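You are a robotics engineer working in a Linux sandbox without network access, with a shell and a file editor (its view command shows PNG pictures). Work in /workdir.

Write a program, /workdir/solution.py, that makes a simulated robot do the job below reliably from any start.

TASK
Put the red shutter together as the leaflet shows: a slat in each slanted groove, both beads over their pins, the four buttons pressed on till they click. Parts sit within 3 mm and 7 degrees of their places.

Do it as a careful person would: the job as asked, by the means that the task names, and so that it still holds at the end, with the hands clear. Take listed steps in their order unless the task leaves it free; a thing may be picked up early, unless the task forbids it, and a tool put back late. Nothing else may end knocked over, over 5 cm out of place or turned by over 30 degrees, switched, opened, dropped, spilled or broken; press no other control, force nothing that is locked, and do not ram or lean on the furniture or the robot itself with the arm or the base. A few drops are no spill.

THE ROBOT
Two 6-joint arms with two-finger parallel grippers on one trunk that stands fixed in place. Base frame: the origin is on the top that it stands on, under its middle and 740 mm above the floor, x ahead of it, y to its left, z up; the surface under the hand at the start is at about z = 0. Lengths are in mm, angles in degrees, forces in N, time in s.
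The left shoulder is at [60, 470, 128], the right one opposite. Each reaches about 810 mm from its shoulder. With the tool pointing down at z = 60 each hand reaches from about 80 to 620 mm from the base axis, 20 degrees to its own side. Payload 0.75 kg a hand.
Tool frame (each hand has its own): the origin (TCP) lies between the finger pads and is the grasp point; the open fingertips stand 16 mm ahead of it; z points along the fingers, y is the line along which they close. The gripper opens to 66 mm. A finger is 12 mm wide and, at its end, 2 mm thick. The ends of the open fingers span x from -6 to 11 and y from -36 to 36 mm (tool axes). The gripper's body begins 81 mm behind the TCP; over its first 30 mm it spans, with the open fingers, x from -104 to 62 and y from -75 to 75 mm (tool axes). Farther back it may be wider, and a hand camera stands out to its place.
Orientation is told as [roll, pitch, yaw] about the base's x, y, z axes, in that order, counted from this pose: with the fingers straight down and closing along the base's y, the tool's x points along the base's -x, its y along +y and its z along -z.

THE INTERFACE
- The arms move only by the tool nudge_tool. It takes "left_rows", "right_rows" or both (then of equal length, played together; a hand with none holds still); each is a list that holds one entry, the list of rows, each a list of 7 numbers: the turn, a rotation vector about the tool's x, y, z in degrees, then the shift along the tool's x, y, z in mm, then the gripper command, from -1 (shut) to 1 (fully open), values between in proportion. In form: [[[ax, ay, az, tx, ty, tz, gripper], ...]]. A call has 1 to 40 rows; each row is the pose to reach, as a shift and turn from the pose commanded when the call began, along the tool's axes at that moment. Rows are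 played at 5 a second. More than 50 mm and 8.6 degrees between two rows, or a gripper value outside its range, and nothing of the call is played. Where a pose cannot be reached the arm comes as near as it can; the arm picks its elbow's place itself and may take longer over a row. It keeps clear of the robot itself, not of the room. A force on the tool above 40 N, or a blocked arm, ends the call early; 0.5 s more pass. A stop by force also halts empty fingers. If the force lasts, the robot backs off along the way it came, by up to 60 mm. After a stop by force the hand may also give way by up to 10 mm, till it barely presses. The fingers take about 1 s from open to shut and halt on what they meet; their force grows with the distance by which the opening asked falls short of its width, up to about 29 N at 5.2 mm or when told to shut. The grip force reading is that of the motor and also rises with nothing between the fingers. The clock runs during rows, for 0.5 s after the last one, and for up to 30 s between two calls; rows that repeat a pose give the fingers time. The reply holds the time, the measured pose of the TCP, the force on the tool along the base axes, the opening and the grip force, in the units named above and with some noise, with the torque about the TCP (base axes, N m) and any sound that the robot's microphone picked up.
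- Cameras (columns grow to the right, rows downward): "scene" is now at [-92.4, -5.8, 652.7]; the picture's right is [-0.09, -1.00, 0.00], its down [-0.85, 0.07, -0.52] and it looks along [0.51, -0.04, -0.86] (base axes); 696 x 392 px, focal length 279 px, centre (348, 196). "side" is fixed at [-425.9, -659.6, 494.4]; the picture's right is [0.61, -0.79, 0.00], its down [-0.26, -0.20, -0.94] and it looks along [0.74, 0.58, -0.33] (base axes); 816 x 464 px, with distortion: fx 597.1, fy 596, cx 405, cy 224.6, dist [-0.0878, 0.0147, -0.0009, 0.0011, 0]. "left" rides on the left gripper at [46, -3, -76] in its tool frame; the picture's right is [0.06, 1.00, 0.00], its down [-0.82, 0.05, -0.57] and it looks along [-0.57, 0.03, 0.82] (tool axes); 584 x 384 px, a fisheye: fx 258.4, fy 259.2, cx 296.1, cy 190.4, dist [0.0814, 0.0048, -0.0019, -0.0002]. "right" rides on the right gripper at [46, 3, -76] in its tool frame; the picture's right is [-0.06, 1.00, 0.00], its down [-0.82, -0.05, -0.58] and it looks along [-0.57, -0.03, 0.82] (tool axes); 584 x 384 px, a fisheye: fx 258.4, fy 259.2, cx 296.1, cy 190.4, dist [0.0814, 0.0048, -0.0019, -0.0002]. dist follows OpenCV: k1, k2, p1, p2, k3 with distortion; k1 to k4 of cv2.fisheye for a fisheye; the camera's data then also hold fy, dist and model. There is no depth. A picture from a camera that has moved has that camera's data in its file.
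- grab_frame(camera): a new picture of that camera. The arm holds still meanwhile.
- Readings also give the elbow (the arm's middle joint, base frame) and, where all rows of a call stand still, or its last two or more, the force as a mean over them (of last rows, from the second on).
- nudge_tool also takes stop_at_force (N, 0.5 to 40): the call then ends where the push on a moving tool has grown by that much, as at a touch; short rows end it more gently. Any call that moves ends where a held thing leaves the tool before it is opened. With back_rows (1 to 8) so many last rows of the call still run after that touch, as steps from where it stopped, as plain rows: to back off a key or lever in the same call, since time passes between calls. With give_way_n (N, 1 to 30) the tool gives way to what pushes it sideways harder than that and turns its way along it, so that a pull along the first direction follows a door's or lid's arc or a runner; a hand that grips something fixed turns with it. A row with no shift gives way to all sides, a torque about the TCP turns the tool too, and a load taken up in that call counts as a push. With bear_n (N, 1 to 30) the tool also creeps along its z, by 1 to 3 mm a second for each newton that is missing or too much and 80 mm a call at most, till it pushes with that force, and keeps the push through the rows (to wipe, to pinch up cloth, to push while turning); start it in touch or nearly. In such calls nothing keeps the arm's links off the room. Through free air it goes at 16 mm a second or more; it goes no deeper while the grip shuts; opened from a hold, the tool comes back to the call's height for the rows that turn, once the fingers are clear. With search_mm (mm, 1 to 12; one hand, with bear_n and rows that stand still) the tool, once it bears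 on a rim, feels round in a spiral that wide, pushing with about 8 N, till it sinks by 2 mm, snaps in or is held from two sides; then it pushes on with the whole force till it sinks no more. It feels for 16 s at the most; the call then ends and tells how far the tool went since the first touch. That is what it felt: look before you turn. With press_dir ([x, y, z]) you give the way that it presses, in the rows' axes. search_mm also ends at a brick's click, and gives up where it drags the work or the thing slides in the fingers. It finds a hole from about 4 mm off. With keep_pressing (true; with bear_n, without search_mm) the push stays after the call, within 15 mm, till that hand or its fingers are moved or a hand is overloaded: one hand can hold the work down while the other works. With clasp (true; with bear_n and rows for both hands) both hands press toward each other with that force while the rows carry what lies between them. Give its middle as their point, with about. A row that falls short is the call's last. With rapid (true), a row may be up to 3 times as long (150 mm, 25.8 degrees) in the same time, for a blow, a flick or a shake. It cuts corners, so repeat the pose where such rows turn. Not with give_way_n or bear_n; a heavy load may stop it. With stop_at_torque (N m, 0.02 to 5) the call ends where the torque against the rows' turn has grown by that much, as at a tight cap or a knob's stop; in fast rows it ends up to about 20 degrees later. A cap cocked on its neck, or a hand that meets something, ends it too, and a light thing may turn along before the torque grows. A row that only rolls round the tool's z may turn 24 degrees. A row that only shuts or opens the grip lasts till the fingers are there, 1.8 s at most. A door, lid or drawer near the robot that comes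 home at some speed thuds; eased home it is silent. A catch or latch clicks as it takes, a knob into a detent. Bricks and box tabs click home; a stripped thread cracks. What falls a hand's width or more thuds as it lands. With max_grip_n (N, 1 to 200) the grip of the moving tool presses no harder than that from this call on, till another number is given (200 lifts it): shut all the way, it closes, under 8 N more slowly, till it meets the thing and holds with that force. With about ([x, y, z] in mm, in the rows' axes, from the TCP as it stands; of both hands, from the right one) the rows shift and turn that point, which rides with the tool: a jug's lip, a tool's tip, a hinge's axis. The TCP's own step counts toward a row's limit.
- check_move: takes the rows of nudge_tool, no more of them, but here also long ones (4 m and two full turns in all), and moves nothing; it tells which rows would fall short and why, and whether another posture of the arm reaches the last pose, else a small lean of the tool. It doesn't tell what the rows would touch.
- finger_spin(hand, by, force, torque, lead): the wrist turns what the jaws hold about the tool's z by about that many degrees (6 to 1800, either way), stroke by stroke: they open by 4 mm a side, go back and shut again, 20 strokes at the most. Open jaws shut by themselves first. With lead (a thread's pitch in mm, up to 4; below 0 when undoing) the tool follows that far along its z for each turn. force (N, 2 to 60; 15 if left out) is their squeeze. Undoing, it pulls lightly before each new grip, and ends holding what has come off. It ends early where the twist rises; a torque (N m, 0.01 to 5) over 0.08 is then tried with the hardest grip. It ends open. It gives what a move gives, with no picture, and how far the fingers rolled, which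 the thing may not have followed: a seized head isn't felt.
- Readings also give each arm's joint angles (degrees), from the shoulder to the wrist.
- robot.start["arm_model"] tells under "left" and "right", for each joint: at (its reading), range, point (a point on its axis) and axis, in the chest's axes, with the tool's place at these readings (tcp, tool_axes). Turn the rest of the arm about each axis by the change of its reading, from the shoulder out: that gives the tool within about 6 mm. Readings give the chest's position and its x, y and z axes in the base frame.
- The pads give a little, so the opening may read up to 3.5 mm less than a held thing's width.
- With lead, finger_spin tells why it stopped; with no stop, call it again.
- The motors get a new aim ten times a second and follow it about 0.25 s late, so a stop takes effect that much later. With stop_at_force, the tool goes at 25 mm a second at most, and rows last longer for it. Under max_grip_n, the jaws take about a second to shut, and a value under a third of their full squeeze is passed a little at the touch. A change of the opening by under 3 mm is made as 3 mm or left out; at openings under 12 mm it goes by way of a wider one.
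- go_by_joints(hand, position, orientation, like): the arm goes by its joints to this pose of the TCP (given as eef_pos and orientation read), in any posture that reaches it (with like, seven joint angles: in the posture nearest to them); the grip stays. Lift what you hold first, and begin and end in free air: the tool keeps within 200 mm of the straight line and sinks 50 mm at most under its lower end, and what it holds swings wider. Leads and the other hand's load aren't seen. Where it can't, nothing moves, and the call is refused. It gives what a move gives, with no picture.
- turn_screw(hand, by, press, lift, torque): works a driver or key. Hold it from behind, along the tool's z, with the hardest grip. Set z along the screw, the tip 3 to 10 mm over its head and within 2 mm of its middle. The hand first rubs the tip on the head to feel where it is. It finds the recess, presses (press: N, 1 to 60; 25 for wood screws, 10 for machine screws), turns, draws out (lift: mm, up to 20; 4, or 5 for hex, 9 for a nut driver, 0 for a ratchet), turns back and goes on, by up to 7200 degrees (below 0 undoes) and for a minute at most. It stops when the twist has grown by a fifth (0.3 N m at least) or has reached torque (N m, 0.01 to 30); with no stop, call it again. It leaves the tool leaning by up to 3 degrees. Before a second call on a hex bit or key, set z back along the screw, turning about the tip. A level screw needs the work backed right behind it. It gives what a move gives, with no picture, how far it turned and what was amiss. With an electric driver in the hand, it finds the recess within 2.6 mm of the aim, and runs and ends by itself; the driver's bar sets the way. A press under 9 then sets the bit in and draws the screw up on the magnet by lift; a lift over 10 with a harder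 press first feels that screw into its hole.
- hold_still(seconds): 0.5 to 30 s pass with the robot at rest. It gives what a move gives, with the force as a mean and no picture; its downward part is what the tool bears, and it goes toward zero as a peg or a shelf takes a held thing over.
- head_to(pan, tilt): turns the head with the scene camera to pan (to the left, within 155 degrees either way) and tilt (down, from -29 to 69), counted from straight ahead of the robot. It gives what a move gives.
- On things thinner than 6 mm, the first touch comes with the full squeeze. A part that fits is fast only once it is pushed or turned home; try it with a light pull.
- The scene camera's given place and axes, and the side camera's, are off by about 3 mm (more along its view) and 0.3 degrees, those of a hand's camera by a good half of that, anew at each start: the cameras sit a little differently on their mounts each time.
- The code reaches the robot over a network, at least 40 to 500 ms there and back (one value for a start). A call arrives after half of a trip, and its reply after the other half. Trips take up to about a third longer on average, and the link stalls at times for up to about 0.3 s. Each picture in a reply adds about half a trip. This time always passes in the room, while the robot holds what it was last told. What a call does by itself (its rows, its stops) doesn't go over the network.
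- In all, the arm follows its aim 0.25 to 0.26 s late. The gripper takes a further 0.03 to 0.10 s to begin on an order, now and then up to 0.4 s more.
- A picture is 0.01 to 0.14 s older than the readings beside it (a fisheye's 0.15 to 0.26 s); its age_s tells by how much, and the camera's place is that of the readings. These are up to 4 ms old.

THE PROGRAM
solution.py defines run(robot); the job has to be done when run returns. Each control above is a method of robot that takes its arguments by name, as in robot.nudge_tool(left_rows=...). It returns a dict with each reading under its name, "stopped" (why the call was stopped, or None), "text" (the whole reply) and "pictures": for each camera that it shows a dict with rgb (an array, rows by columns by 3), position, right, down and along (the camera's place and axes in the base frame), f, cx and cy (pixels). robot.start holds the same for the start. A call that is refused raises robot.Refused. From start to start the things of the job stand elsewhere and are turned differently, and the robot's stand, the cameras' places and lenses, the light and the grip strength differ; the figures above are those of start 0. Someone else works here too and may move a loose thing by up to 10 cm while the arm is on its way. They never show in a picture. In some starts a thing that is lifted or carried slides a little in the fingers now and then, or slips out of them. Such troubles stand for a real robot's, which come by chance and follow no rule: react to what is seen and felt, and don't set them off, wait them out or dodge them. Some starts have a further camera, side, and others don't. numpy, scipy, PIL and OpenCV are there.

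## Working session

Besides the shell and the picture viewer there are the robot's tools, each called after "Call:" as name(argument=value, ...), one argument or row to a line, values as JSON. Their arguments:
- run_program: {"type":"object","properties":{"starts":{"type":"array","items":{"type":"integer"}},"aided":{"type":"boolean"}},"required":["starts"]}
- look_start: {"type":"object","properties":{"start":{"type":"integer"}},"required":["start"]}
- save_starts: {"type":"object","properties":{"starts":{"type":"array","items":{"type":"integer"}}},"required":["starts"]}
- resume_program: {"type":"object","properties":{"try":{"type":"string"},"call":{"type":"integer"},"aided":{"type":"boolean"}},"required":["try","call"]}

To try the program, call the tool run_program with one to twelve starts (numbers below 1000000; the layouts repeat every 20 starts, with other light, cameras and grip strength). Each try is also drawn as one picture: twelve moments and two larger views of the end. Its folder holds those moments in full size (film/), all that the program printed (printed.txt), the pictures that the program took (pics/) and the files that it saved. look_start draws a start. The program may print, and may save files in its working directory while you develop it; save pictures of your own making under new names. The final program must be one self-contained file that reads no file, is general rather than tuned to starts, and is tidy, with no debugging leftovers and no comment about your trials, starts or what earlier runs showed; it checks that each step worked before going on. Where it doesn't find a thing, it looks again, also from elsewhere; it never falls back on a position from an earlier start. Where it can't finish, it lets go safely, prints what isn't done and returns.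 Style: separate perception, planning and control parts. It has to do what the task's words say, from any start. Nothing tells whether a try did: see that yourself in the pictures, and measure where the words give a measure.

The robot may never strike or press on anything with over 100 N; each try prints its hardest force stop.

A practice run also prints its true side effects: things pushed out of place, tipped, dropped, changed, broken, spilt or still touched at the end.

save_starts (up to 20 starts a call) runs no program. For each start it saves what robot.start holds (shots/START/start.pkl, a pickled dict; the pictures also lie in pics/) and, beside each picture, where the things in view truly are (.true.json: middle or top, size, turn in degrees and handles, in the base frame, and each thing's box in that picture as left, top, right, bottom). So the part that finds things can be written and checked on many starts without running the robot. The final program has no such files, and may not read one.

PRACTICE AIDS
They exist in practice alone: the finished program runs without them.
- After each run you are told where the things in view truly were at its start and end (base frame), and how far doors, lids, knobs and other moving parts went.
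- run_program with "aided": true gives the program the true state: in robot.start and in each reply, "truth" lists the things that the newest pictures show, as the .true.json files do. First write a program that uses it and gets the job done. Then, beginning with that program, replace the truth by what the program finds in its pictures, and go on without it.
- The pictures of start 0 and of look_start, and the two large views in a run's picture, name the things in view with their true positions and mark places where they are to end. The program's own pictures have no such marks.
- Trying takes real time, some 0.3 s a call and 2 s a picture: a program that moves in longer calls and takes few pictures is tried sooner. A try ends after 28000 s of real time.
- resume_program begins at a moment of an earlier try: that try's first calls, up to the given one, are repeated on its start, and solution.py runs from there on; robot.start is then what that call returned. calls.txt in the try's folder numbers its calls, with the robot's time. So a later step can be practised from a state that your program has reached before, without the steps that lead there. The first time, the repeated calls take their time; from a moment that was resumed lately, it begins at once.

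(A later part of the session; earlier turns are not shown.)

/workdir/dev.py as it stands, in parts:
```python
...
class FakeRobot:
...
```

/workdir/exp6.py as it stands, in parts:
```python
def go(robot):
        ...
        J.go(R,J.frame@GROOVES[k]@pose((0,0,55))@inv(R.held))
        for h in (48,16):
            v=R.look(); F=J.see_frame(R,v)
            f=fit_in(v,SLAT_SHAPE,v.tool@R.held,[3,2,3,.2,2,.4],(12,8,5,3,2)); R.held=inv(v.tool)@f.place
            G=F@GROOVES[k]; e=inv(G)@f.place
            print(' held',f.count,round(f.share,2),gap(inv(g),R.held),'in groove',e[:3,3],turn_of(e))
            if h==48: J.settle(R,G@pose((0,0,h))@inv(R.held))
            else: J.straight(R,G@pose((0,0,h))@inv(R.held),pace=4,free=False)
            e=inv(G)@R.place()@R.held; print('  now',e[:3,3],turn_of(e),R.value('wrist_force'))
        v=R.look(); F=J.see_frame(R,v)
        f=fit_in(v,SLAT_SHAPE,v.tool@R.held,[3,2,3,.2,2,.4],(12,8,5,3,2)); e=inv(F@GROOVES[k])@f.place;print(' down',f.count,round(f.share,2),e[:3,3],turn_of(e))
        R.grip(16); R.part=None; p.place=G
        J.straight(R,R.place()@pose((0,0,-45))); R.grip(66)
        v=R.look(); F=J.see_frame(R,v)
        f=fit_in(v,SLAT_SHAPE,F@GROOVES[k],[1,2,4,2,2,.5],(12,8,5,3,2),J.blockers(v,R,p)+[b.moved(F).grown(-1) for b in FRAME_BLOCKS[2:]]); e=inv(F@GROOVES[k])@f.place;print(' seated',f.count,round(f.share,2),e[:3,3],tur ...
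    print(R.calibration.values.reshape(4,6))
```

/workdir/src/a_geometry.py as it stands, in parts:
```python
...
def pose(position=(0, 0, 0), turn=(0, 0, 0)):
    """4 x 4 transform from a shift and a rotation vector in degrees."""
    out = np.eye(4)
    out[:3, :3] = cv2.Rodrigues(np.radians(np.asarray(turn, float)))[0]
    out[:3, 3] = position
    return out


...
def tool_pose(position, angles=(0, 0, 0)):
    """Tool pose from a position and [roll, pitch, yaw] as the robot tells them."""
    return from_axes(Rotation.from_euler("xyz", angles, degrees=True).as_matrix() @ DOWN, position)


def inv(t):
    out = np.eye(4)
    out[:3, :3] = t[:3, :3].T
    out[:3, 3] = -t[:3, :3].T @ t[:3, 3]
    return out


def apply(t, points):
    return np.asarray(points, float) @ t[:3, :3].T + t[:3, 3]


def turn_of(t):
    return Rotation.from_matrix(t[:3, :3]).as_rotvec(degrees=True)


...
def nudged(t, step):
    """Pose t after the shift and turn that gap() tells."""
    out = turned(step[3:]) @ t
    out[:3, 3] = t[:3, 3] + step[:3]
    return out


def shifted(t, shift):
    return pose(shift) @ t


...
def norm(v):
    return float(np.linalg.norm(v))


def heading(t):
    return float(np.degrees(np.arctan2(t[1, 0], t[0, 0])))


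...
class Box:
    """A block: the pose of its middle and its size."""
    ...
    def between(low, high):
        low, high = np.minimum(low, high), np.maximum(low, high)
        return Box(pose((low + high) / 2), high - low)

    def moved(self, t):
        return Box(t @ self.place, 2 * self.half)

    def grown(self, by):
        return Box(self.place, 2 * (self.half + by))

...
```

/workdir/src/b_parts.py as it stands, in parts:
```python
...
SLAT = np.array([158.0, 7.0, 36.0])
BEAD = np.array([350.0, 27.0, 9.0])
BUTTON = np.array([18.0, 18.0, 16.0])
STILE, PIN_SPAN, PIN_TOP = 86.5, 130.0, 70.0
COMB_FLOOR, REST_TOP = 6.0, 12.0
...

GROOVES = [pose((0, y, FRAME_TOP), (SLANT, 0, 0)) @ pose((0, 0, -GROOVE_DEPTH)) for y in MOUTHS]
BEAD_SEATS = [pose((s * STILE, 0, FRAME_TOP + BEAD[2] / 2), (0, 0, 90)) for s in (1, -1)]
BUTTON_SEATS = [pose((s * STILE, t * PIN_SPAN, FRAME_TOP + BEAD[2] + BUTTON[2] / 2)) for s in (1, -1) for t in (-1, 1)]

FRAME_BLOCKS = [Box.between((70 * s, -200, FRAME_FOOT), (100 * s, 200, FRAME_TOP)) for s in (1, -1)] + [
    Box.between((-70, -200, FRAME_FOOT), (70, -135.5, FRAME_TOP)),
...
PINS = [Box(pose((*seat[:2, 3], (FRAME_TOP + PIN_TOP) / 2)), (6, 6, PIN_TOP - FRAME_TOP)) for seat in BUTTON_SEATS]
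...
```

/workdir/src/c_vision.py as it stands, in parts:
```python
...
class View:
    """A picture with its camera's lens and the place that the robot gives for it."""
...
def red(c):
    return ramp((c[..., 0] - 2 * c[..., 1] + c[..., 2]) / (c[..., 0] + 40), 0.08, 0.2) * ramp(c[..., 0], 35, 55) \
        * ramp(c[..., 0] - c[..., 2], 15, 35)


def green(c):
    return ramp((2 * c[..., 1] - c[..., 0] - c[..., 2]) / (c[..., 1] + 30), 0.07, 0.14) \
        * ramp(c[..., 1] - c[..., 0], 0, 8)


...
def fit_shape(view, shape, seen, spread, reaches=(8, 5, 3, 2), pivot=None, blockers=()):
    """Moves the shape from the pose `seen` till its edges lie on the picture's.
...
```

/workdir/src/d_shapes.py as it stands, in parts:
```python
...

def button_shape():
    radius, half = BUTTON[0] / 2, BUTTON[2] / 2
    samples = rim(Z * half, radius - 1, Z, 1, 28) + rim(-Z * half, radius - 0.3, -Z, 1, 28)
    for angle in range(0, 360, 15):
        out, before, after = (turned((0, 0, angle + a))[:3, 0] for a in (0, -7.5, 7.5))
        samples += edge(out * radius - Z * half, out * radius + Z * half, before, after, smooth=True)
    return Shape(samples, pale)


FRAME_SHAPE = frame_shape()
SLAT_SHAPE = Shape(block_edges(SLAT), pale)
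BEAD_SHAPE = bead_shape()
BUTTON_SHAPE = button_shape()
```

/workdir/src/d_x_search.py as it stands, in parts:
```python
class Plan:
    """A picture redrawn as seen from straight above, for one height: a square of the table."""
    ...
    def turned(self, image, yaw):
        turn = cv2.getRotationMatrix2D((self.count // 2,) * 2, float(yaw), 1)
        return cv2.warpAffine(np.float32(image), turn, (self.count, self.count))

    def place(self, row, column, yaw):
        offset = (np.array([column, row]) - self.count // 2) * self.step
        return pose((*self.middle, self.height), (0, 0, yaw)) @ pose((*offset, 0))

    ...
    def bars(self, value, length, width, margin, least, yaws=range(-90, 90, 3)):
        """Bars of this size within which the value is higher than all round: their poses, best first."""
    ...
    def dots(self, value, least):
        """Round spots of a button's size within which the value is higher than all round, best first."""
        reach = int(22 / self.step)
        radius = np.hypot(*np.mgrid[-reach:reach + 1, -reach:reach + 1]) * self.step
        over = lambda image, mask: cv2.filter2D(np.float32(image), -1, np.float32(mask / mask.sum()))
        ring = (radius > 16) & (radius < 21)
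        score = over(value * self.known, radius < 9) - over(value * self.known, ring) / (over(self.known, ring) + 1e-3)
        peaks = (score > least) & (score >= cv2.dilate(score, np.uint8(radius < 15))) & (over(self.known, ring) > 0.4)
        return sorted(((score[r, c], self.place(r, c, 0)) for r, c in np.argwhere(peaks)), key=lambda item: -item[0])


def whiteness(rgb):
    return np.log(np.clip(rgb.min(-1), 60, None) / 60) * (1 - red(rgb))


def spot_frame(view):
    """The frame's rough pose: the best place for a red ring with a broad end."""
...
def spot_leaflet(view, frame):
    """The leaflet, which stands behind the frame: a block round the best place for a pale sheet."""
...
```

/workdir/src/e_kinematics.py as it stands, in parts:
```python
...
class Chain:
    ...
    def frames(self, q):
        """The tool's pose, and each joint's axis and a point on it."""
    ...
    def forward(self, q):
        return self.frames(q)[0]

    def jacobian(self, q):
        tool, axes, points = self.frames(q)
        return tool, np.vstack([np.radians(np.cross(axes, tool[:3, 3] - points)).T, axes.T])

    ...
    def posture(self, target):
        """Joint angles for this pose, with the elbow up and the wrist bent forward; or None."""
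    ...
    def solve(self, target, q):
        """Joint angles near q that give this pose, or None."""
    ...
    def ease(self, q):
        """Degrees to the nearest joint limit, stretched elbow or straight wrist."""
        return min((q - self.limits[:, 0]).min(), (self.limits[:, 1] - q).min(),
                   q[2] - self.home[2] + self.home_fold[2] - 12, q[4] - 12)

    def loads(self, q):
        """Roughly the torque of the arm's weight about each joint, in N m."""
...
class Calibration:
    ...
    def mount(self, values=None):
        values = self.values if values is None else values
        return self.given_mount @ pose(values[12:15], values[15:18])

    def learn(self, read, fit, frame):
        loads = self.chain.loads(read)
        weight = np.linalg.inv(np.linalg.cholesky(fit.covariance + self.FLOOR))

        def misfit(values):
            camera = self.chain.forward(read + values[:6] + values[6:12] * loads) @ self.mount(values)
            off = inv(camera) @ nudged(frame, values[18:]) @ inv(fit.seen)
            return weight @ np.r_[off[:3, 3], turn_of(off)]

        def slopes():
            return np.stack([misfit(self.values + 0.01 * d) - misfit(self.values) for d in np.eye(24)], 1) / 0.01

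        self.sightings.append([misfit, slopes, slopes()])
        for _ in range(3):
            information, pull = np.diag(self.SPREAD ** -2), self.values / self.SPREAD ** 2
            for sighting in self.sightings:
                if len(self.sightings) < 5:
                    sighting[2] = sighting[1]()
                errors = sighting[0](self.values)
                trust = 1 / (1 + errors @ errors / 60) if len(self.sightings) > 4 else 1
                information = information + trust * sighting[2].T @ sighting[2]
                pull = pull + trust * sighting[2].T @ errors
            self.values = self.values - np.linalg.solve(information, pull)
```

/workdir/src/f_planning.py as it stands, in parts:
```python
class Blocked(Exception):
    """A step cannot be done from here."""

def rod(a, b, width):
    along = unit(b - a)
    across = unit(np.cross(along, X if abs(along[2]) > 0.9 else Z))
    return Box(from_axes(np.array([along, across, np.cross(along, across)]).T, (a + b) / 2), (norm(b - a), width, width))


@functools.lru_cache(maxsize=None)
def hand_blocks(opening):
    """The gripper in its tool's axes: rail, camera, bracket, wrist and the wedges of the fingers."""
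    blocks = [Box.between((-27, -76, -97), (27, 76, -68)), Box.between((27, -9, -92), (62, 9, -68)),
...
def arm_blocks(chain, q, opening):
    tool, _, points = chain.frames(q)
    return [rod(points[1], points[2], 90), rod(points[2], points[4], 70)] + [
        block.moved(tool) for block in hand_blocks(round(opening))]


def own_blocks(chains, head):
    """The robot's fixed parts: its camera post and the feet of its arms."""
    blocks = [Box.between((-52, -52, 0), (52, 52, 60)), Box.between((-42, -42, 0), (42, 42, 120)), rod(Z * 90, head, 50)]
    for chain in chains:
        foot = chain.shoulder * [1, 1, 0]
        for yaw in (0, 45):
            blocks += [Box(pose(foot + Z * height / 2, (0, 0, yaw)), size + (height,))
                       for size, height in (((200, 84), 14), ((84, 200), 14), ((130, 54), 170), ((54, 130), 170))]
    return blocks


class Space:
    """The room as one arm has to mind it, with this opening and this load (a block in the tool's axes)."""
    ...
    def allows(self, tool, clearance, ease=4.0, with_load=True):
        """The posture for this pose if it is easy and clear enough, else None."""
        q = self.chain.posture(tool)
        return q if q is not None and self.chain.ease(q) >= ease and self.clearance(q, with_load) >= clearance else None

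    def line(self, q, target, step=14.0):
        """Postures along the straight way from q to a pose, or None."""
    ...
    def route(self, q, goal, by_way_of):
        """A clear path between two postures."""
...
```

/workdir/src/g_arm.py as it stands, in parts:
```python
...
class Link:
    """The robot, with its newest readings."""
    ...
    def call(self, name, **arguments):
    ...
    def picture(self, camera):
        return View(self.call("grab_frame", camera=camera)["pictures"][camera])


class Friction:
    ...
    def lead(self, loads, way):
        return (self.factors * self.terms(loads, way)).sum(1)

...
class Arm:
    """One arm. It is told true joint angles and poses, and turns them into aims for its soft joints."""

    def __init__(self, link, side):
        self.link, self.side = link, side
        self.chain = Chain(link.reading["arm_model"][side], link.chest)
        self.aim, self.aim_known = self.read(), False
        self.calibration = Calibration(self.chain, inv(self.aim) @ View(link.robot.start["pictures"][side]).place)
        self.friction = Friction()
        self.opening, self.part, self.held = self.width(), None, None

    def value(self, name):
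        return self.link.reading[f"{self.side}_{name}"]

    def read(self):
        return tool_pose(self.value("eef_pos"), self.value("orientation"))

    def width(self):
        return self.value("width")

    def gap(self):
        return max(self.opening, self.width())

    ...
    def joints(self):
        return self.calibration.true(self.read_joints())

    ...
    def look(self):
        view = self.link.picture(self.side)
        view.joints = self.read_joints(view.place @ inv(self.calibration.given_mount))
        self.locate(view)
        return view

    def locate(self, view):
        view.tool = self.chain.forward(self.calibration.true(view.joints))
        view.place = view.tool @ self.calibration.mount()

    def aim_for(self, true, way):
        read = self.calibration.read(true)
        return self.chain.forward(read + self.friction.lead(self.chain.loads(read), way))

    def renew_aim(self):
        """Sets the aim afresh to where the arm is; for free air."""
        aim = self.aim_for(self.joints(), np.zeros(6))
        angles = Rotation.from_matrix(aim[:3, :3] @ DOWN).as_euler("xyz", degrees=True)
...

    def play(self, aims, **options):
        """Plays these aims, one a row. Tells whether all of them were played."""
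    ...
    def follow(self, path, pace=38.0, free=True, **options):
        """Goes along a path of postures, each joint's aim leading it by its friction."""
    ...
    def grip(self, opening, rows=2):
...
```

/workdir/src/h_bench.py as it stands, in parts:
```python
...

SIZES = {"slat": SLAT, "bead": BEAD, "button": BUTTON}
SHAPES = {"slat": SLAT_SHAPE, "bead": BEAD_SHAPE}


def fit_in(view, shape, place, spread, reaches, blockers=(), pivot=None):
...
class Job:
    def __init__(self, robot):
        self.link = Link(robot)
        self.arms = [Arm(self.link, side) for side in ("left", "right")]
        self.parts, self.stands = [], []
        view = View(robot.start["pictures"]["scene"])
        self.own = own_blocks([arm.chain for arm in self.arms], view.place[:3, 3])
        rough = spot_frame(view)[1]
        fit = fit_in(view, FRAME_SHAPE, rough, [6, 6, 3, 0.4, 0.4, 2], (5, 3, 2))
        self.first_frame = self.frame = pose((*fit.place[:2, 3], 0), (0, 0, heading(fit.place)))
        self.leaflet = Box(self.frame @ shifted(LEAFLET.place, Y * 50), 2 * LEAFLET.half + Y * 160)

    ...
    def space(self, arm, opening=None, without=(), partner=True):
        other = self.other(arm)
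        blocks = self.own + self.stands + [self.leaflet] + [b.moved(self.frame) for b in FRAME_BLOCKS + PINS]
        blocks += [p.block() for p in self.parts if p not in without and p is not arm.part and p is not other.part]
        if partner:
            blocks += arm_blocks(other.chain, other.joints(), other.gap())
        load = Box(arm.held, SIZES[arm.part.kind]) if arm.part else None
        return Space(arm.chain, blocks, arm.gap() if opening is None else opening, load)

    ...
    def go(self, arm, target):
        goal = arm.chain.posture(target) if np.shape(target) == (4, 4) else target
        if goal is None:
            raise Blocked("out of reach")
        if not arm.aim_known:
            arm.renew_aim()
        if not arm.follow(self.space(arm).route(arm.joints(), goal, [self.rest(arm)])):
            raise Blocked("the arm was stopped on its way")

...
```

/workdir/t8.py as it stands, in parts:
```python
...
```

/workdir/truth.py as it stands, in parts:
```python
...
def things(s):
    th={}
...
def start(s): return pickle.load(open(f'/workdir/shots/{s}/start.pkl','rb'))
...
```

```bash
cd /workdir && python3 - <<'E'
p='src/f_planning.py'; s=open(p).read()
s=s.replace('''def own_blocks(chains, head):
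    """The robot's fixed parts: its camera post and the feet of its arms."""
    blocks = [Box.between((-52, -52, 0), (52, 52, 60)), Box.between((-42, -42, 0), (42, 42, 120)), rod(Z * 90, head, 50)]
    for chain in chains:
        foot = chain.shoulder * [1, 1, 0]
        for yaw in (0, 45):
            blocks += [Box(pose(foot + Z * height / 2, (0, 0, yaw)), size + (height,))
                       for size, height in (((200, 84), 14), ((84, 200), 14), ((130, 54), 170), ((54, 130), 170))]
    return blocks
''','''def pillar(foot, width, height):
    return [Box(pose(foot + Z * height / 2, (0, 0, yaw)), (width, 0.42 * width, height)) for yaw in (0, 45, 90, 135)]


def robot_feet(chains):
    """What the camera post and the arms stand on."""
    blocks = pillar(np.zeros(3), 104, 55) + [Box.between((-40, -40, 55), (40, 40, 115))]
    for chain in chains:
        blocks += pillar(chain.shoulder * [1, 1, 0], 204, 20) + pillar(chain.shoulder * [1, 1, 0], 135, 170)
    return blocks
''')
open(p,'w').write(s)
p='src/h_bench.py'; s=open(p).read()
s=s.replace("self.own = own_blocks([arm.chain for arm in self.arms], view.place[:3, 3])","self.feet, self.post = robot_feet([arm.chain for arm in self.arms]), rod(Z * 90, view.place[:3, 3], 50)")
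s=s.replace("self.own + self.stands + [self.leaflet]","self.feet + self.stands + [self.post, self.leaflet]")
open(p,'w').write(s)
E
sed -i 's/J.own/J.feet/' t8.py; python3 t8.py
```

```text
0 [(0.99, 4), (0.98, 5)] [(0.6, 4), (0.52, 2), (0.5, 4), (0.48, 3), (0.44, 248), (0.39, 621), (0.33, 25), (0.31, 573)] 2.6
1 [(0.99, 2), (0.98, 1)] [(0.56, 1), (0.51, 5), (0.5, 7), (0.5, 182), (0.48, 2), (0.45, 209), (0.37, 201), (0.31, 627)] 2.4
2 [(0.98, 5), (0.98, 5)] [(0.57, 9), (0.57, 11), (0.55, 9), (0.55, 11), (0.47, 85), (0.37, 481), (0.31, 165), (0.3, 330)] 2.5
3 [(0.99, 6), (0.98, 7)] [(0.64, 9), (0.63, 9), (0.6, 7), (0.6, 12), (0.54, 387), (0.37, 464), (0.36, 391), (0.34, 288)] 2.5
4 [(0.98, 1), (0.98, 1)] [(0.87, 2), (0.61, 3), (0.57, 508), (0.57, 1), (0.53, 3), (0.46, 135), (0.43, 519), (0.37, 486)] 2.4
5 [(0.99, 1), (0.97, 2)] [(0.68, 5), (0.62, 3), (0.59, 2), (0.5, 6), (0.48, 118), (0.45, 270), (0.42, 340), (0.3, 286)] 2.2
6 [(0.99, 3), (0.98, 3)] [(0.79, 1), (0.65, 2), (0.65, 3), (0.55, 214), (0.55, 1), (0.46, 236), (0.45, 97), (0.39, 491)] 1.9
7 [(0.98, 4), (0.97, 3)] [(0.56, 6), (0.54, 4), (0.48, 179), (0.47, 5), (0.45, 7), (0.35, 170), (0.3, 498), (0.29, 294)] 1.9
8 [(0.98, 4), (0.98, 3)] [(0.64, 5), (0.55, 7), (0.53, 6), (0.5, 6), (0.44, 259), (0.44, 71), (0.43, 290), (0.4, 622)] 2.0
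9 [(0.98, 3), (0.98, 4)] [(0.61, 3), (0.6, 2), (0.6, 1), (0.59, 1), (0.54, 103), (0.46, 217), (0.39, 291), (0.28, 297)] 2.0
10 [(0.98, 3), (0.97, 4)] [(0.59, 3), (0.53, 6), (0.53, 4), (0.45, 4), (0.44, 76), (0.33, 500), (0.33, 287), (0.32, 625)] 2.2
11 [(0.99, 7), (0.99, 5)] [(0.6, 514), (0.6, 2), (0.59, 313), (0.57, 4), (0.54, 6), (0.46, 7), (0.34, 622), (0.31, 322)] 1.9
12 [(0.98, 7), (0.97, 8)] [(0.59, 5), (0.56, 9), (0.54, 8), (0.53, 141), (0.52, 249), (0.51, 9), (0.44, 261), (0.4, 204)] 2.0
13 [(0.98, 5), (0.97, 10)] [(0.72, 10), (0.66, 11), (0.63, 11), (0.62, 13), (0.54, 76), (0.38, 332), (0.34, 121), (0.33, 146)] 1.9
14 [(0.98, 5), (0.97, 4)] [(0.72, 8), (0.59, 6), (0.58, 9), (0.55, 10), (0.36, 96), (0.27, 292), (0.26, 340), (0.25, 250)] 2.0
15 [(0.98, 4), (0.97, 5)] [(0.56, 127), (0.51, 7), (0.5, 6), (0.49, 4), (0.48, 4), (0.36, 127), (0.35, 345), (0.33, 386)] 2.0
16 [(0.98, 3), (0.97, 5)] [(0.65, 3), (0.58, 4), (0.55, 4), (0.52, 71), (0.5, 6), (0.3, 236), (0.29, 302), (0.29, 162)] 1.9
17 [(0.98, 6), (0.98, 5)] [(0.58, 2), (0.58, 2), (0.56, 2), (0.5, 137), (0.49, 4), (0.47, 83), (0.3, 453), (0.3, 124)] 2.0
18 [(0.98, 6), (0.98, 5)] [(0.68, 3), (0.58, 2), (0.54, 5), (0.53, 5), (0.49, 36), (0.47, 159), (0.39, 179), (0.31, 149)] 2.2
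19 [(0.99, 6), (0.99, 5)] [(0.6, 6), (0.58, 3), (0.56, 4), (0.47, 4), (0.45, 259), (0.34, 290), (0.3, 351), (0.29, 379)] 2.0
```

```bash
cd /workdir && git init -q 2>/dev/null; printf 'runs\nshots\nv\npics\nstart0\n__pycache__\n' > .gitignore; rm src/h_bench.py; python3 - <<'E'
p='src/d_x_search.py'; s=open(p).read()
s=s.replace('''        peaks = (score > least) & (score >= cv2.dilate(score, np.uint8(radius < 15))) & (over(self.known, ring) > 0.4)
''','''        plain = over(np.maximum(green(self.rgb), red(self.rgb)) * self.known, ring) > 0.55 * over(self.known, ring) + 0.1
        peaks = (score > least) & (score >= cv2.dilate(score, np.uint8(radius < 15))) & plain
''')
open(p,'w').write(s)
p='src/e_kinematics.py'; s=open(p).read()
s=s.replace('''    def learn(self, read, fit, frame):
        loads''','''    def learn_grip(self, seen):
        """A gripped part, seen at this pose from the camera, lies midway between the fingers."""
        self.learn(lambda values: (self.mount(values) @ seen)[1:2, 3] / 0.3)

    def learn_frame(self, read, fit, frame):
        loads''').replace('''        def slopes():''','''        self.learn(misfit)

    def learn(self, misfit):
        def slopes():''')
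open(p,'w').write(s)
p='src/g_arm.py'; s=open(p).read()
s=s.replace('''    def aim_for(self, true, way):
        read = self.calibration.read(true)
        return self.chain.forward(read + self.friction.lead(self.chain.loads(read), way))
''','''    def aim_for(self, true, way, push=None):
        """The aim that brings the joints there, moving that way; push is a point and a force to bring to bear on it."""
        read = self.calibration.read(true)
        aim = read + self.friction.lead(self.chain.loads(read), way)
        if push is not None:
            _, axes, points = self.chain.frames(true)
            aim = aim + (np.cross(push[0] - points, push[1]) * axes).sum(1) / 1000 / self.STIFFNESS
        return self.chain.forward(aim)
''').replace('''into aims for its soft joints."""
''','''into aims for its soft joints."""

    STIFFNESS = np.radians([43, 265, 227, 10, 37, 10])          # N m a degree
''')
open(p,'w').write(s)
p='src/b_parts.py'; s=open(p).read()
s=s.replace("GROOVES = [","""SIZES = {"slat": SLAT, "bead": BEAD, "button": BUTTON}
COUNTS = {"slat": 9, "bead": 2, "button": 4}

GROOVES = [""").replace("FRAME_BLOCKS = [","""SEATS = {"slat": GROOVES, "bead": BEAD_SEATS, "button": BUTTON_SEATS}

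FRAME_BLOCKS = [""")
open(p,'w').write(s)
p='src/d_shapes.py'; s=open(p).read()
s+='SHAPES = {"slat": SLAT_SHAPE, "bead": BEAD_SHAPE, "button": BUTTON_SHAPE}\n\n'
open(p,'w').write(s.replace("button_shape()\n\nSHAPES","button_shape()\nSHAPES"))
E
cat > src/d_y_bench.py <<'E'

def fit_in(view, shape, place, spread, reaches, blockers=(), pivot=None):
    """Fits a shape from a guess in the base frame; the spread counts along the guess's own axes."""
    back = inv(view.place)
    fit = fit_shape(view, shape, back @ place, spread, reaches, back @ (place if pivot is None else pivot),
                    [block.moved(back) for block in blockers])
    fit.place = view.place @ fit.seen
    return fit


class Part:
    """A loose part: its kind, where it was last seen, and the seat that it has been put in."""

    def __init__(self, kind, place):
        self.kind, self.place, self.seat = kind, place, None

    def block(self):
        return Box(self.place, SIZES[self.kind])


class Bench:
    """What is known of the things on the table, and how pictures keep that up to date."""

    def __init__(self, view, arms):
        self.arms, self.parts, self.stands, self.stains = arms, [], [], []
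        self.feet, self.post = robot_feet([arm.chain for arm in arms]), rod(Z * 90, view.place[:3, 3], 50)
        self.first_frame = self.frame = self.leaflet = None

    def find_frame(self, view):
        score, rough = spot_frame(view)
        if score < 0.5:
            return False
        fit = fit_in(view, FRAME_SHAPE, rough, [6, 6, 3, 0.4, 0.4, 2], (5, 3, 2))
        if fit.share < 0.6:
            return False
        self.first_frame = self.frame = pose((*fit.place[:2, 3], 0), (0, 0, heading(fit.place)))
        self.leaflet = spot_leaflet(view, self.frame)
        return True

    def resting(self, without=()):
        return [p for p in self.parts if p not in without and all(p is not arm.part for arm in self.arms)]

    def loose(self, kind):
        return [p for p in self.resting() if p.kind == kind and p.seat is None]

    def frame_blocks(self, grown=0.0):
        return [block.moved(self.frame).grown(grown) for block in FRAME_BLOCKS]

    def obstacles(self, without=()):
        fixed = self.feet + self.stands + [self.post, self.leaflet] + [pin.moved(self.frame) for pin in PINS]
        return fixed + self.frame_blocks() + [p.block() for p in self.resting(without)]

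    def blockers(self, arm, view, without=None):
        """What may hide an edge from this hand's camera."""
        out = [p.block().grown(0.8) for p in self.resting([without])]
        if arm.part and arm.part is not without:
            out.append(Box(view.tool @ arm.held, SIZES[arm.part.kind]).grown(2))
        return out

    def see_frame(self, arm, view):
        """The frame's pose as this picture has it, or None; the arm's calibration learns from it."""
        if len(arm.calibration.sightings) < 3:
            spread, reaches = [6, 6, 6, 4, 4, 4], (30, 22, 15, 10, 6, 4, 3, 2)
        else:
            spread, reaches = [2, 2, 2, 0.5, 0.5, 0.5], (8, 5, 3, 2)
        fit = fit_in(view, FRAME_SHAPE, self.frame, spread, reaches, self.blockers(arm, view), view.place)
        if fit.share < 0.55 or fit.count < 40:
            return None
        arm.calibration.learn_frame(view.joints, fit, self.first_frame)
        arm.locate(view)
        self.frame = nudged(self.first_frame, arm.calibration.values[18:])
        return view.place @ fit.seen

    def see_loose(self, arm, view, part):
        """Finds a part near where it was last seen."""
        blockers = self.blockers(arm, view, part) + self.frame_blocks()
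        spread = [6, 6, 1, 0.7, 0.3, 2] if part.kind != "button" else [8, 8, 0.7, 0.3, 0.3, 0.1]
        fit = fit_in(view, SHAPES[part.kind], part.place, spread, (14, 10, 7, 5, 3, 2), blockers)
        if fit.share < 0.65 or fit.count < 25:
            return False
        part.place = fit.place
        return True

    def see_held(self, arm, view):
        """Finds how the part sits in the fingers."""
        fit = fit_in(view, SHAPES[arm.part.kind], view.tool @ arm.held, [3, 1.5, 3, 0.2, 2.5, 0.5], (14, 10, 7, 5, 3, 2),
                     pivot=view.tool)
        if fit.share < 0.55 or fit.count < 20:
            return False
        arm.held = inv(view.tool) @ fit.place
        return True

    def see_seated(self, arm, view, part, seat):
        """The part's pose in the axes of the seat that it should be in, or None."""
        frame = self.see_frame(arm, view)
        target = (self.frame if frame is None else frame) @ seat
        fit = fit_in(view, SHAPES[part.kind], target, [1, 1, 4, 1, 1, 0.3], (10, 7, 5, 3, 2),
                     self.blockers(arm, view, part) + self.frame_blocks(-1)[2:])
        return inv(target) @ fit.place if fit.share > 0.55 and fit.count > 20 else None

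    def survey(self, view, kinds):
        """Finds the loose parts of these kinds afresh in a picture of the whole table."""
        fit = fit_in(view, FRAME_SHAPE, self.frame, [4, 4, 4, 0.4, 0.4, 0.4], (5, 3, 2),
                     [p.block() for p in self.resting() if p.seat is not None], view.place)
        if fit.share > 0.6:
            view.place = self.frame @ inv(fit.seen)
        known = [self.leaflet, Box.between((-104, -204, 0), (104, 204, PIN_TOP)).moved(self.frame)] + self.feet
        for kind in kinds:
            self.parts = [p for p in self.parts if p not in self.loose(kind)]
            wanted = COUNTS[kind] - sum(p.kind == kind for p in self.parts)
            found = sorted(self.candidates(view, kind, known), key=lambda item: -item[0])[:wanted]
            self.parts += [Part(kind, place @ pose((0, 0, -SIZES[kind][2] / 2))) for _, place in found]

    def candidates(self, view, kind, known):
        if kind == "slat":
            plans = [Plan(view, (360, y), 620, COMB_FLOOR + SLAT[2], 2, known) for y in (350, -350)]
            return [bar for plan in plans for bar in plan.bars(whiteness(plan.rgb), SLAT[0], SLAT[1], 5, 0.22)]
        if kind == "bead":
            plan = Plan(view, (200, 0), 900, REST_TOP + BEAD[2], 3, known)
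            return plan.bars(red(plan.rgb), BEAD[0], BEAD[1], 11, 0.6)
        plan = Plan(view, (230, 0), 1300, 10, 2, known + [p.block().grown(5) for p in self.loose("slat")])
        return [(score, shifted(place, Z * (BUTTON[2] - 10))) for score, place in plan.dots(whiteness(plan.rgb), 0.3)
                if all(norm(place[:2, 3] - stain[:2]) > 12 for stain in self.stains)]

E
cat > src/f_z_plans.py <<'E'

OPENINGS = {"slat": 24.0, "bead": 35.0, "button": 34.0}       # the fingers as they come down on a part
RELEASES = {"slat": 15.0, "bead": 35.0, "button": 28.0}       # and as they let it go
LOOK_FROM = 50.0


def lifted(place, by):
    return place @ pose((0, 0, by))


def hold(kind, lean):
    """A part's pose in the tool's axes: fingers across its y, leaning so that they point toward its +x."""
    tips = {"slat": (-34, 0, -2), "bead": (-94, 0, -3.2), "button": (0.1 * lean, 0, -3.8 + 0.08 * lean)}[kind]
    return inv(pose(tips, (0, -lean, 0)) @ tool_pose((0, 0, 0)) @ pose((-2, 0, -16)))


class Way:
    """How an arm holds a part at one place: the turn of the part's axes about their z, and the fingers' lean."""

    def __init__(self, arm, spin, lean, merit):
        self.arm, self.spin, self.lean, self.merit = arm, turned((0, 0, spin)), lean, merit


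class Planner:
    """Chooses arms, grips and paths."""

    def __init__(self, bench):
        self.bench = bench

    def other(self, arm):
        return self.bench.arms[arm is self.bench.arms[0]]

    def space(self, arm, opening=None, without=(), alone=False):
        other, blocks = self.other(arm), self.bench.obstacles(without)
        if not alone:
            blocks += arm_blocks(other.chain, other.joints(), other.gap())
        load = Box(arm.held, SIZES[arm.part.kind]) if arm.part else None
        return Space(arm.chain, blocks, arm.gap() if opening is None else opening, load)

    @staticmethod
    def rest(arm, ahead=210, out=0, height=230):
        x, y, _ = arm.chain.shoulder
        return arm.chain.posture(tool_pose((x + ahead, y + np.sign(y) * out, height)))

    @staticmethod
    def merit(space, tools, least):
        """How comfortable the worst of these poses is; None if one is out of reach or too tight."""
        worst = np.inf
        for tool in tools:
            q = space.chain.posture(tool)
            if q is None or space.chain.ease(q) < 3:
                return None
            clearance = space.clearance(q, with_load=False)
            if clearance < least:
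                return None
            worst = min(worst, min(space.chain.ease(q), 20) + 3 * min(clearance, 4) - abs(q[5]) / 30)
        return worst

    def ways(self, arm, kind, place, opening, heights, without=()):
        """The best way for each lean in which this arm can hold a part at this place."""
        space, best = self.space(arm, opening, without, alone=True), {}
        spins = range(0, 360, 20) if kind == "button" else (0, 180)
        for lean in {"slat": (0, 10, 20), "bead": (0, 12), "button": (0, 12, 24)}[kind]:
            for spin in spins:
                tools = [lifted(place, h) @ turned((0, 0, spin)) @ inv(hold(kind, lean)) for h in heights]
                merit = self.merit(space, tools, -4 if kind == "bead" else 1)
                if merit is not None and (lean not in best or merit - lean / 4 > best[lean].merit):
                    best[lean] = Way(arm, spin, lean, merit - lean / 4)
        return best

    def takes(self, arm, part):
        return self.ways(arm, part.kind, part.place, OPENINGS[part.kind], (0, LOOK_FROM), [part])

    def puts(self, arm, kind, seat):
        heights = {"slat": (14, 58), "bead": (3, 35), "button": (0, 30)}[kind]
        return self.ways(arm, kind, self.bench.frame @ seat, RELEASES[kind], heights)

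    def options(self, kind, seats):
        """For each loose part and seat, the best take and put: by one arm if that can be, else by one each."""
        arms, table = self.bench.arms, {}
        puts = [[way for arm in arms for way in self.puts(arm, kind, seat).values()] for seat in seats]
        for part in self.bench.loose(kind):
            takes = [way for arm in arms for way in self.takes(arm, part).values()]
            for index, ends in enumerate(puts):
                pairs = [(a.merit + b.merit - (0 if a.arm is b.arm else 100), a, b) for a in takes for b in ends
                         if a.arm is not b.arm or a.lean == b.lean]
                if pairs:
                    table[part, index] = max(pairs, key=lambda pair: pair[0])
        return table

    def choose(self, kind, seats):
        """The part, the seat, and the ways to take and put it, for the next step."""
        table, parts = self.options(kind, seats), self.bench.loose(kind)
        if not table:
            raise Missing(f"no {kind} in reach")
        best = (-np.inf, None)
        for order in itertools.permutations(parts + [None] * (len(seats) - len(parts)), len(seats)):
            pairs = [pair for pair in zip(order, range(len(seats))) if pair in table]
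            total = sum(table[pair][0] + 1000 for pair in pairs)
            if pairs and total > best[0]:
                best = (total, pairs[0])
        part, index = best[1]
        return part, seats[index], table[part, index][1], table[part, index][2]

    def meeting(self, giver, taker, given, taken):
        """Where the giver is to show its part so that the taker can grip it; given and taken are its poses in their tools."""
        spaces, options = [self.space(arm, alone=True) for arm in (giver, taker)], []
        side = np.sign(giver.chain.shoulder[1])
        for x, z, spin in itertools.product((260, 320, 380), (210, 250, 300), range(0, 360, 30)):
            place = pose((x, 0, z), (-90 * side, 0, 0)) @ turned((0, 0, spin))
            tools = [place @ inv(given), place @ inv(taken), place @ inv(taken) @ pose((0, 0, -LOOK_FROM))]
            postures = [arm.chain.posture(tool) for arm, tool in zip((giver, taker, taker), tools)]
            if all(q is not None and giver.chain.ease(q) > 15 for q in postures):
                twist = max(np.abs(q[[3, 5]]).max() for q in postures)
                options.append((z + 2 * twist, place, postures))
        for _, place, postures in sorted(options, key=lambda option: option[0]):
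            if all(space.clearance(q) > 30 for space, q in zip(spaces + spaces[1:], postures)):
                return place
        raise Blocked("no place to pass the part from hand to hand")

E
cat > src/h_job.py <<'E'

class Job:
    """The steps of the leaflet."""

    def __init__(self, robot):
        self.link = Link(robot)
        self.arms = [Arm(self.link, side) for side in ("left", "right")]
        self.bench = Bench(View(robot.start["pictures"]["scene"]), self.arms)
        self.planner = Planner(self.bench)

    # ---- moves

    def go(self, arm, target):
        goal = arm.chain.posture(target) if np.shape(target) == (4, 4) else target
        if goal is None:
            raise Blocked("out of reach")
        if not arm.aim_known:
            arm.renew_aim()
        if not arm.follow(self.planner.space(arm).route(arm.joints(), goal, [self.planner.rest(arm)])):
            raise Blocked("the arm was stopped on its way")

    def straight(self, arm, *targets, pace=10.0, **options):
        path, space = [arm.joints()], self.planner.space(arm)
        for target in targets:
            leg = space.line(path[-1], target)
            if leg is None:
                raise Blocked("out of reach")
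            path += leg[1:]
        return arm.follow(path, pace, **options)

    def park(self, arm):
        rest = self.planner.rest(arm)
        if np.abs(arm.joints() - rest).max() > 6:
            self.go(arm, rest)

    def line_up(self, arm, place, ends, within):
        """Brings the held part to this pose, till its ends are within so much along its axes."""
        for _ in range(4):
            off = apply(inv(place) @ arm.place() @ arm.held, ends) - ends
            if (np.abs(off) < within).all():
                return
            self.straight(arm, place @ inv(arm.held))

    # ---- getting ready

    def prepare(self):
        if not self.bench.find_frame(View(self.link.robot.start["pictures"]["scene"])):
            raise Blocked("the frame is not to be seen")
        self.link.call("head_to", pan=0, tilt=62)
        for arm in self.arms:
            self.park(arm)
        self.bench.find_frame(self.link.picture("scene"))
        for arm in self.arms:
            self.calibrate(arm)
            self.park(arm)
        self.survey("slat", "bead", "button")

    def calibrate(self, arm):
        side = np.sign(arm.chain.shoulder[1])
        for x, y, z, roll, pitch, yaw in ((-50, 130, 190, 0, 0, -30), (-70, 90, 130, -25, 0, 0), (-80, 140, 140, 0, -25, -80),
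                                          (-20, 170, 130, 10, 20, 10), (-130, 110, 140, -15, -20, -20)):
            tool = self.bench.frame @ tool_pose((x, side * y, z), (side * roll, pitch, side * yaw))
            if self.planner.space(arm).allows(tool, 25) is not None:
                self.go(arm, tool)
                self.bench.see_frame(arm, arm.look())

    def survey(self, *kinds):
        for arm in self.arms:
            self.park(arm)
        self.bench.survey(self.link.picture("scene"), kinds)

    # ---- taking a part

    def check_grip(self, arm):
        if not -4 < arm.width() - SIZES[arm.part.kind][1] < 3:
            part, arm.part = arm.part, None
            raise Missing(f"the {part.kind} is not in the fingers")

    def take(self, part, way):
        arm, held = way.arm, hold(part.kind, way.lean)
        self.park(self.planner.other(arm))
        part.place = part.place @ way.spin
        arm.opening = OPENINGS[part.kind]
        for _ in range(4):
            before = part.place
            self.go(arm, lifted(before, LOOK_FROM) @ inv(held))
            if not self.bench.see_loose(arm, arm.look(), part):
                raise Missing(f"the {part.kind} is not where it was")
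            if norm(gap(before, part.place)[:3]) < 8:
                break
        self.straight(arm, lifted(part.place, 26) @ inv(held), part.place @ inv(held))
        arm.grip(0)
        arm.part, arm.held = part, inv(arm.place()) @ part.place
        arm.held[:3, :3], arm.held[1, 3] = held[:3, :3], 0
        self.check_grip(arm)
        self.straight(arm, shifted(arm.place(), Z * 45))
        self.check_grip(arm)

    def pass_slat(self, giver, way):
        taker, taken = way.arm, hold("slat", way.lean) @ turned((0, 180, 0))
        place = self.planner.meeting(giver, taker, giver.held, taken)
        self.go(giver, place @ inv(giver.held))
        self.check_grip(giver)
        self.bench.see_held(giver, giver.look())
        place = giver.place() @ giver.held
        taker.opening = 40
        self.go(taker, place @ inv(taken) @ pose((0, 0, -LOOK_FROM)))
        view = taker.look()
        fit = fit_in(view, SLAT_SHAPE, place, [4, 4, 4, 1, 1, 1], (14, 10, 7, 5, 3, 2))
        print("   meeting", fit.count, fit.share, gap(place, fit.place))
        if fit.share > 0.6 and fit.count > 30:
            place = fit.place
        self.straight(taker, place @ inv(taken))
        taker.grip(0)
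        print("   widths", giver.width(), taker.width())
        taker.part, taker.held = giver.part, hold("slat", way.lean)
        self.check_grip(taker)
        giver.grip(40)
        giver.part = None
        self.straight(giver, giver.place() @ pose((0, 0, -LOOK_FROM)))
        self.check_grip(taker)
        self.park(giver)

    # ---- putting a part in its place

    def sight(self, arm, seat):
        """Looks at the frame and the held part; gives the seat's pose as seen from here."""
        self.check_grip(arm)
        view = arm.look()
        frame = self.bench.see_frame(arm, view)
        if self.bench.see_held(arm, view) and arm.part.kind == "slat":
            arm.calibration.learn_grip(inv(arm.calibration.mount()) @ arm.held)
        return (self.bench.frame if frame is None else frame) @ seat

    def let_go(self, arm, seat, up=45):
        part = arm.part
        arm.grip(RELEASES[part.kind])
        arm.part, part.place, part.seat = None, self.bench.frame @ seat, seat
        self.straight(arm, shifted(arm.place(), part.place[:3, 2] * up))
        arm.grip(60)
        off = self.bench.see_seated(arm, arm.look(), part, seat)
        print("   seated", None if off is None else (off[:3, 3], turn_of(off)))

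    def insert(self, arm, seat, ends, within, above, entered, low):
        self.go(arm, lifted(self.bench.frame @ seat, above + 8) @ inv(arm.held))
        for attempt in range(5):
            place = self.sight(arm, seat)
            self.line_up(arm, lifted(place, above), ends, within)
            e = inv(place) @ arm.place() @ arm.held; print("   above", e[:3, 3], turn_of(e), gap(hold(arm.part.kind, 0), arm.held))
            self.straight(arm, lifted(place, entered) @ pose(OFF.pop(0) if OFF else (0, 0, 0)) @ inv(arm.held), pace=4, free=False)
            e = inv(place) @ arm.place() @ arm.held; print("   read", e[:3, 3], turn_of(e), arm.value("wrist_force"))
            place = self.sight(arm, seat)
            heights = apply(inv(place) @ arm.place() @ arm.held, ends)[:, 2] - ends[:, 2]
            e = inv(place) @ arm.place() @ arm.held; print("   seen", e[:3, 3], turn_of(e), heights)
            if heights.max() < entered + 3.5:
                self.straight(arm, lifted(place, low) @ inv(arm.held), pace=5, free=False)
                e = inv(place) @ arm.place() @ arm.held; print("   low", e[:3, 3], turn_of(e), arm.value("wrist_force"))
                return
            self.straight(arm, shifted(arm.place(), place[:3, 2] * (above - entered + 4)), free=False)
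        raise Blocked(f"the {arm.part.kind} does not go in")

    def put_slat(self, arm, seat):
        self.insert(arm, seat, np.array([[79, 0, -18], [-79, 0, -18]]), (0.5, 1.2, 2), 47, 30, 14)
        self.let_go(arm, seat)

    def put_bead(self, arm, seat):
        self.insert(arm, seat, np.array([[130, 0, 0], [-130, 0, 0]]), (0.8, 0.8, 2), 25, 10, 2)
        self.let_go(arm, seat)

    def put_button(self, arm, seat):
        self.go(arm, lifted(self.bench.frame @ seat, 24) @ inv(arm.held))
        place = self.sight(arm, seat)
        self.line_up(arm, lifted(place, 15), np.array([[0, 0, -8]]), (0.5, 0.5, 2))
        e = inv(place) @ arm.place() @ arm.held; print("   above", e[:3, 3], turn_of(e), gap(hold("button", 0), arm.held))
        self.straight(arm, lifted(place, 3) @ inv(arm.held), pace=3, free=False)
        clicks = self.link.clicks
        for force in (4, 8, 12, 16, 20, 25, 30):
            q = arm.chain.solve(place @ inv(arm.held), arm.joints())
            q = arm.joints()
            way = np.sign(np.linalg.solve(arm.chain.jacobian(q)[1], [0, 0, -1, 0, 0, 0])) * [0, 1, 1, 0, 0, 0]
            arm.play([arm.aim_for(q, way, (place[:3, 3], -Z * force))] * 2)
            e = inv(place) @ arm.place() @ arm.held; print("   press", force, e[:3, 3], turn_of(e), arm.value("wrist_force"))
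            if self.link.clicks > clicks:
                break
        arm.play([arm.aim_for(arm.joints(), np.zeros(6))] * 2)
        place = self.sight(arm, seat)
        e = inv(place) @ arm.place() @ arm.held; print("   seen", e[:3, 3], turn_of(e), gap(hold("button", 0), arm.held))
        self.let_go(arm, seat, 35)

    def step(self, kind, seats):
        part, seat, take, put = self.planner.choose(kind, seats)
        print(kind, part.place[:3, 3], "->", seat[:3, 3], take.arm.side, take.lean, put.arm.side, put.lean)
        self.take(part, take)
        if put.arm is not take.arm:
            self.pass_slat(take.arm, put)
        {"slat": self.put_slat, "bead": self.put_bead, "button": self.put_button}[kind](put.arm, seat @ put.spin)
        return seat


OFF = []
E
python3 - <<'E'
p='/workdir/src/f_planning.py'; s=open(p).read()
s=s.replace('''

def rod(''','''

class Missing(Blocked):
    """A part is not where it should be."""


def rod(''')
open(p,'w').write(s)
p='/workdir/src/00_head.py'; s=open(p).read(); open(p,'w').write(s.replace('functools\n','functools\nimport itertools\n'))
E
cat > exp7.py <<'E'
def go(robot):
    J=Job(robot); J.prepare()
    for a in J.arms: print(a.calibration.values[:21])
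    for kind in SEATS:
        seats=list(SEATS[kind])
        while seats:
            seat=J.step(kind,seats[:1] if kind=='slat' else seats); seats=[s for s in seats if s is not seat]
    for a in J.arms: J.park(a)
E
cat > t9.py <<'E'
from dev import *
import truth,time,sys
def setup(k):
    J=Job(FakeRobot(k)); J.bench.find_frame(View(J.link.reading['pictures']['scene'])); T=truth.things(k)
    J.bench.frame=pose((np.array(J.bench.frame[:3,3])-[40,20,0]).__truediv__(50).round()*50+[40,20,0])
    sl=np.array([t['centre'] for t in T if 'shutter slat' in t['name']])
    for side in (sl[sl[:,1]>0],sl[sl[:,1]<0]):
        side=side[np.argsort(side[:,1])]; d=side[-1]-side[0]
        for c in side: J.bench.parts.append(Part('slat',pose(c,(0,0,np.degrees(np.arctan2(-d[0],d[1]))))))
    for t in T:
        if 'bead' in t['name']: J.bench.parts.append(Part('bead',pose(np.array(t['centre'])-[0,0,.5],(0,0,t['yaw']))))
        if 'button' in t['name']: J.bench.parts.append(Part('button',pose(t['centre'])))
    return J
if __name__=='__main__':
  for k in range(20):
    J=setup(k); out=[]; t=time.time()
    for kind in SEATS:
        seats=list(SEATS[kind])
        while seats:
            try: part,seat,a,b=J.planner.choose(kind,seats[:1] if kind=='slat' else seats)
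            except Blocked as e: out.append('!!'+str(e)); seats=seats[1:]; continue
            seats=[s for s in seats if s is not seat]; part.seat=seat; part.place=J.bench.frame@seat
            out.append(f"{a.arm.side[0]}{a.lean}{b.arm.side[0].upper()+str(b.lean) if a.arm is not b.arm else ''}({min(a.merit,b.merit):.0f})")
        out.append('|')
    print(k,' '.join(out),round(time.time()-t))
E
python3 t9.py
```

```text
0 !!no slat in reach r0(31) r0(24) r0(23) r0(23) l0R0(23) l0(18) l0(23) l0(23) | l0(30) r0(31) | r0(32) l0(30) r0(32) l0(32) | 6
1 !!no slat in reach r0(32) r0(24) r0(24) r0(24) l0R0(24) l0R0(23) l0R0(23) l0R0(23) | r0(26) l0(31) | r0(32) l12(24) r0(30) l0(32) | 6
2 !!no slat in reach r0(31) r0(24) r0(24) r0(23) l0R0(23) l0R0(23) l0(20) l0(22) | l0(31) r0(31) | r0(32) l0(32) r0(32) l0(32) | 6
3 !!no slat in reach r0(31) r0(24) r0(24) r0(24) l0R0(24) l0R0(23) l0R0(23) l0R0(23) | r0(30) l0(31) | r0(31) r0(32) l0(32) !!no button in reach | 6
4 !!no slat in reach r0(32) r0(24) r0(24) r0(24) l0R0(24) l0R0(23) l0R0(23) l0R0(23) | r0(30) l0(26) | r0(32) l12(26) r0(32) l0(32) | 8
5 !!no slat in reach r0(31) r0(24) r0(23) r0(23) l0R0(23) l0R0(23) l0R0(23) l0(20) | r0(30) l0(31) | r12(25) l0(32) r0(25) !!no button in reach | 6
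6 !!no slat in reach r0(32) r0(24) r0(24) r0(24) l0R0(24) l0R0(23) l0R0(23) l0R0(23) | r0(30) l0(31) | r0(32) l12(17) r0(32) l0(32) | 7
7 !!no slat in reach r0(31) r0(24) r0(24) r0(23) l0R0(23) l0R0(23) l0(20) l0(22) | r0(30) r0(27) | r0(32) l0(32) r0(32) l24(20) | 6
8 !!no slat in reach r0(31) r0(24) r0(23) r0(23) l0R0(23) l0(18) l0(23) l0(23) | l0(30) l0(26) | r0(32) l0(32) l24(18) l0(32) | 6
9 !!no slat in reach r0(31) r0(24) r0(24) r0(23) l0R0(23) l0R0(23) l0(20) l0(22) | l0(31) r0(21) | r0(32) l0(32) r0(32) l0(32) | 7
10 !!no slat in reach r0(31) r0(24) r0(24) r0(23) l0R0(23) l0R0(23) l0(20) l0(22) | r0(30) r0(31) | r0(32) l0(32) r0(32) l0(32) | 8
11 !!no slat in reach r0(31) r0(24) r0(24) r0(24) l0R0(24) l0R0(23) l0R0(23) l0R0(23) | r0(30) l0(26) | r0(32) l12(27) r0(32) l0(32) | 7
12 !!no slat in reach r0(31) r0(24) r0(24) r0(24) l0R0(24) l0R0(23) l0R0(23) l0R0(23) | r0(26) l0(31) | r0(32) l12(27) r0(32) l0(32) | 6
13 !!no slat in reach r0(31) r0(24) r0(24) r0(23) l0R0(23) l0R0(23) l0R0(23) l0(23) | r0(30) r0(31) | r0(32) l0(28) l0(32) !!no button in reach | 7
14 !!no slat in reach r0(31) r0(24) r0(23) r0(23) l0R0(23) l0(18) l0(23) l0(23) | l0(30) r0(31) | r0(31) l0(32) r0(32) l0(32) | 7
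15 !!no slat in reach r0(32) r0(24) r0(24) r0(24) l0R0(24) l0R0(23) l0R0(23) l0R0(23) | r0(30) l0(31) | r0(32) l12(27) r0(32) l0(32) | 7
16 !!no slat in reach r0(31) r0(24) r0(23) r0(23) l0R0(23) l0(18) l0(23) l0(23) | l0(30) l0(31) | r0(32) l0(32) r0(32) l0(32) | 5
17 !!no slat in reach r0(31) r0(24) r0(24) r0(24) l0R0(24) l0R0(23) l0R0(23) l0R0(23) | r0(30) l0(31) | r0(32) l12(25) r0(32) l0(32) | 6
18 !!no slat in reach r0(32) r0(24) r0(24) r0(24) l0R0(24) l0R0(23) l0R0(23) l0R0(23) | r0(26) l0(31) | r0(32) l12(27) r0(32) l0(32) | 6
19 !!no slat in reach r0(31) r0(24) r0(23) r0(23) l0R0(23) l0(18) l0(23) l0(23) | l0(30) r0(31) | r0(32) l0(32) r0(32) l0(32) | 6
```

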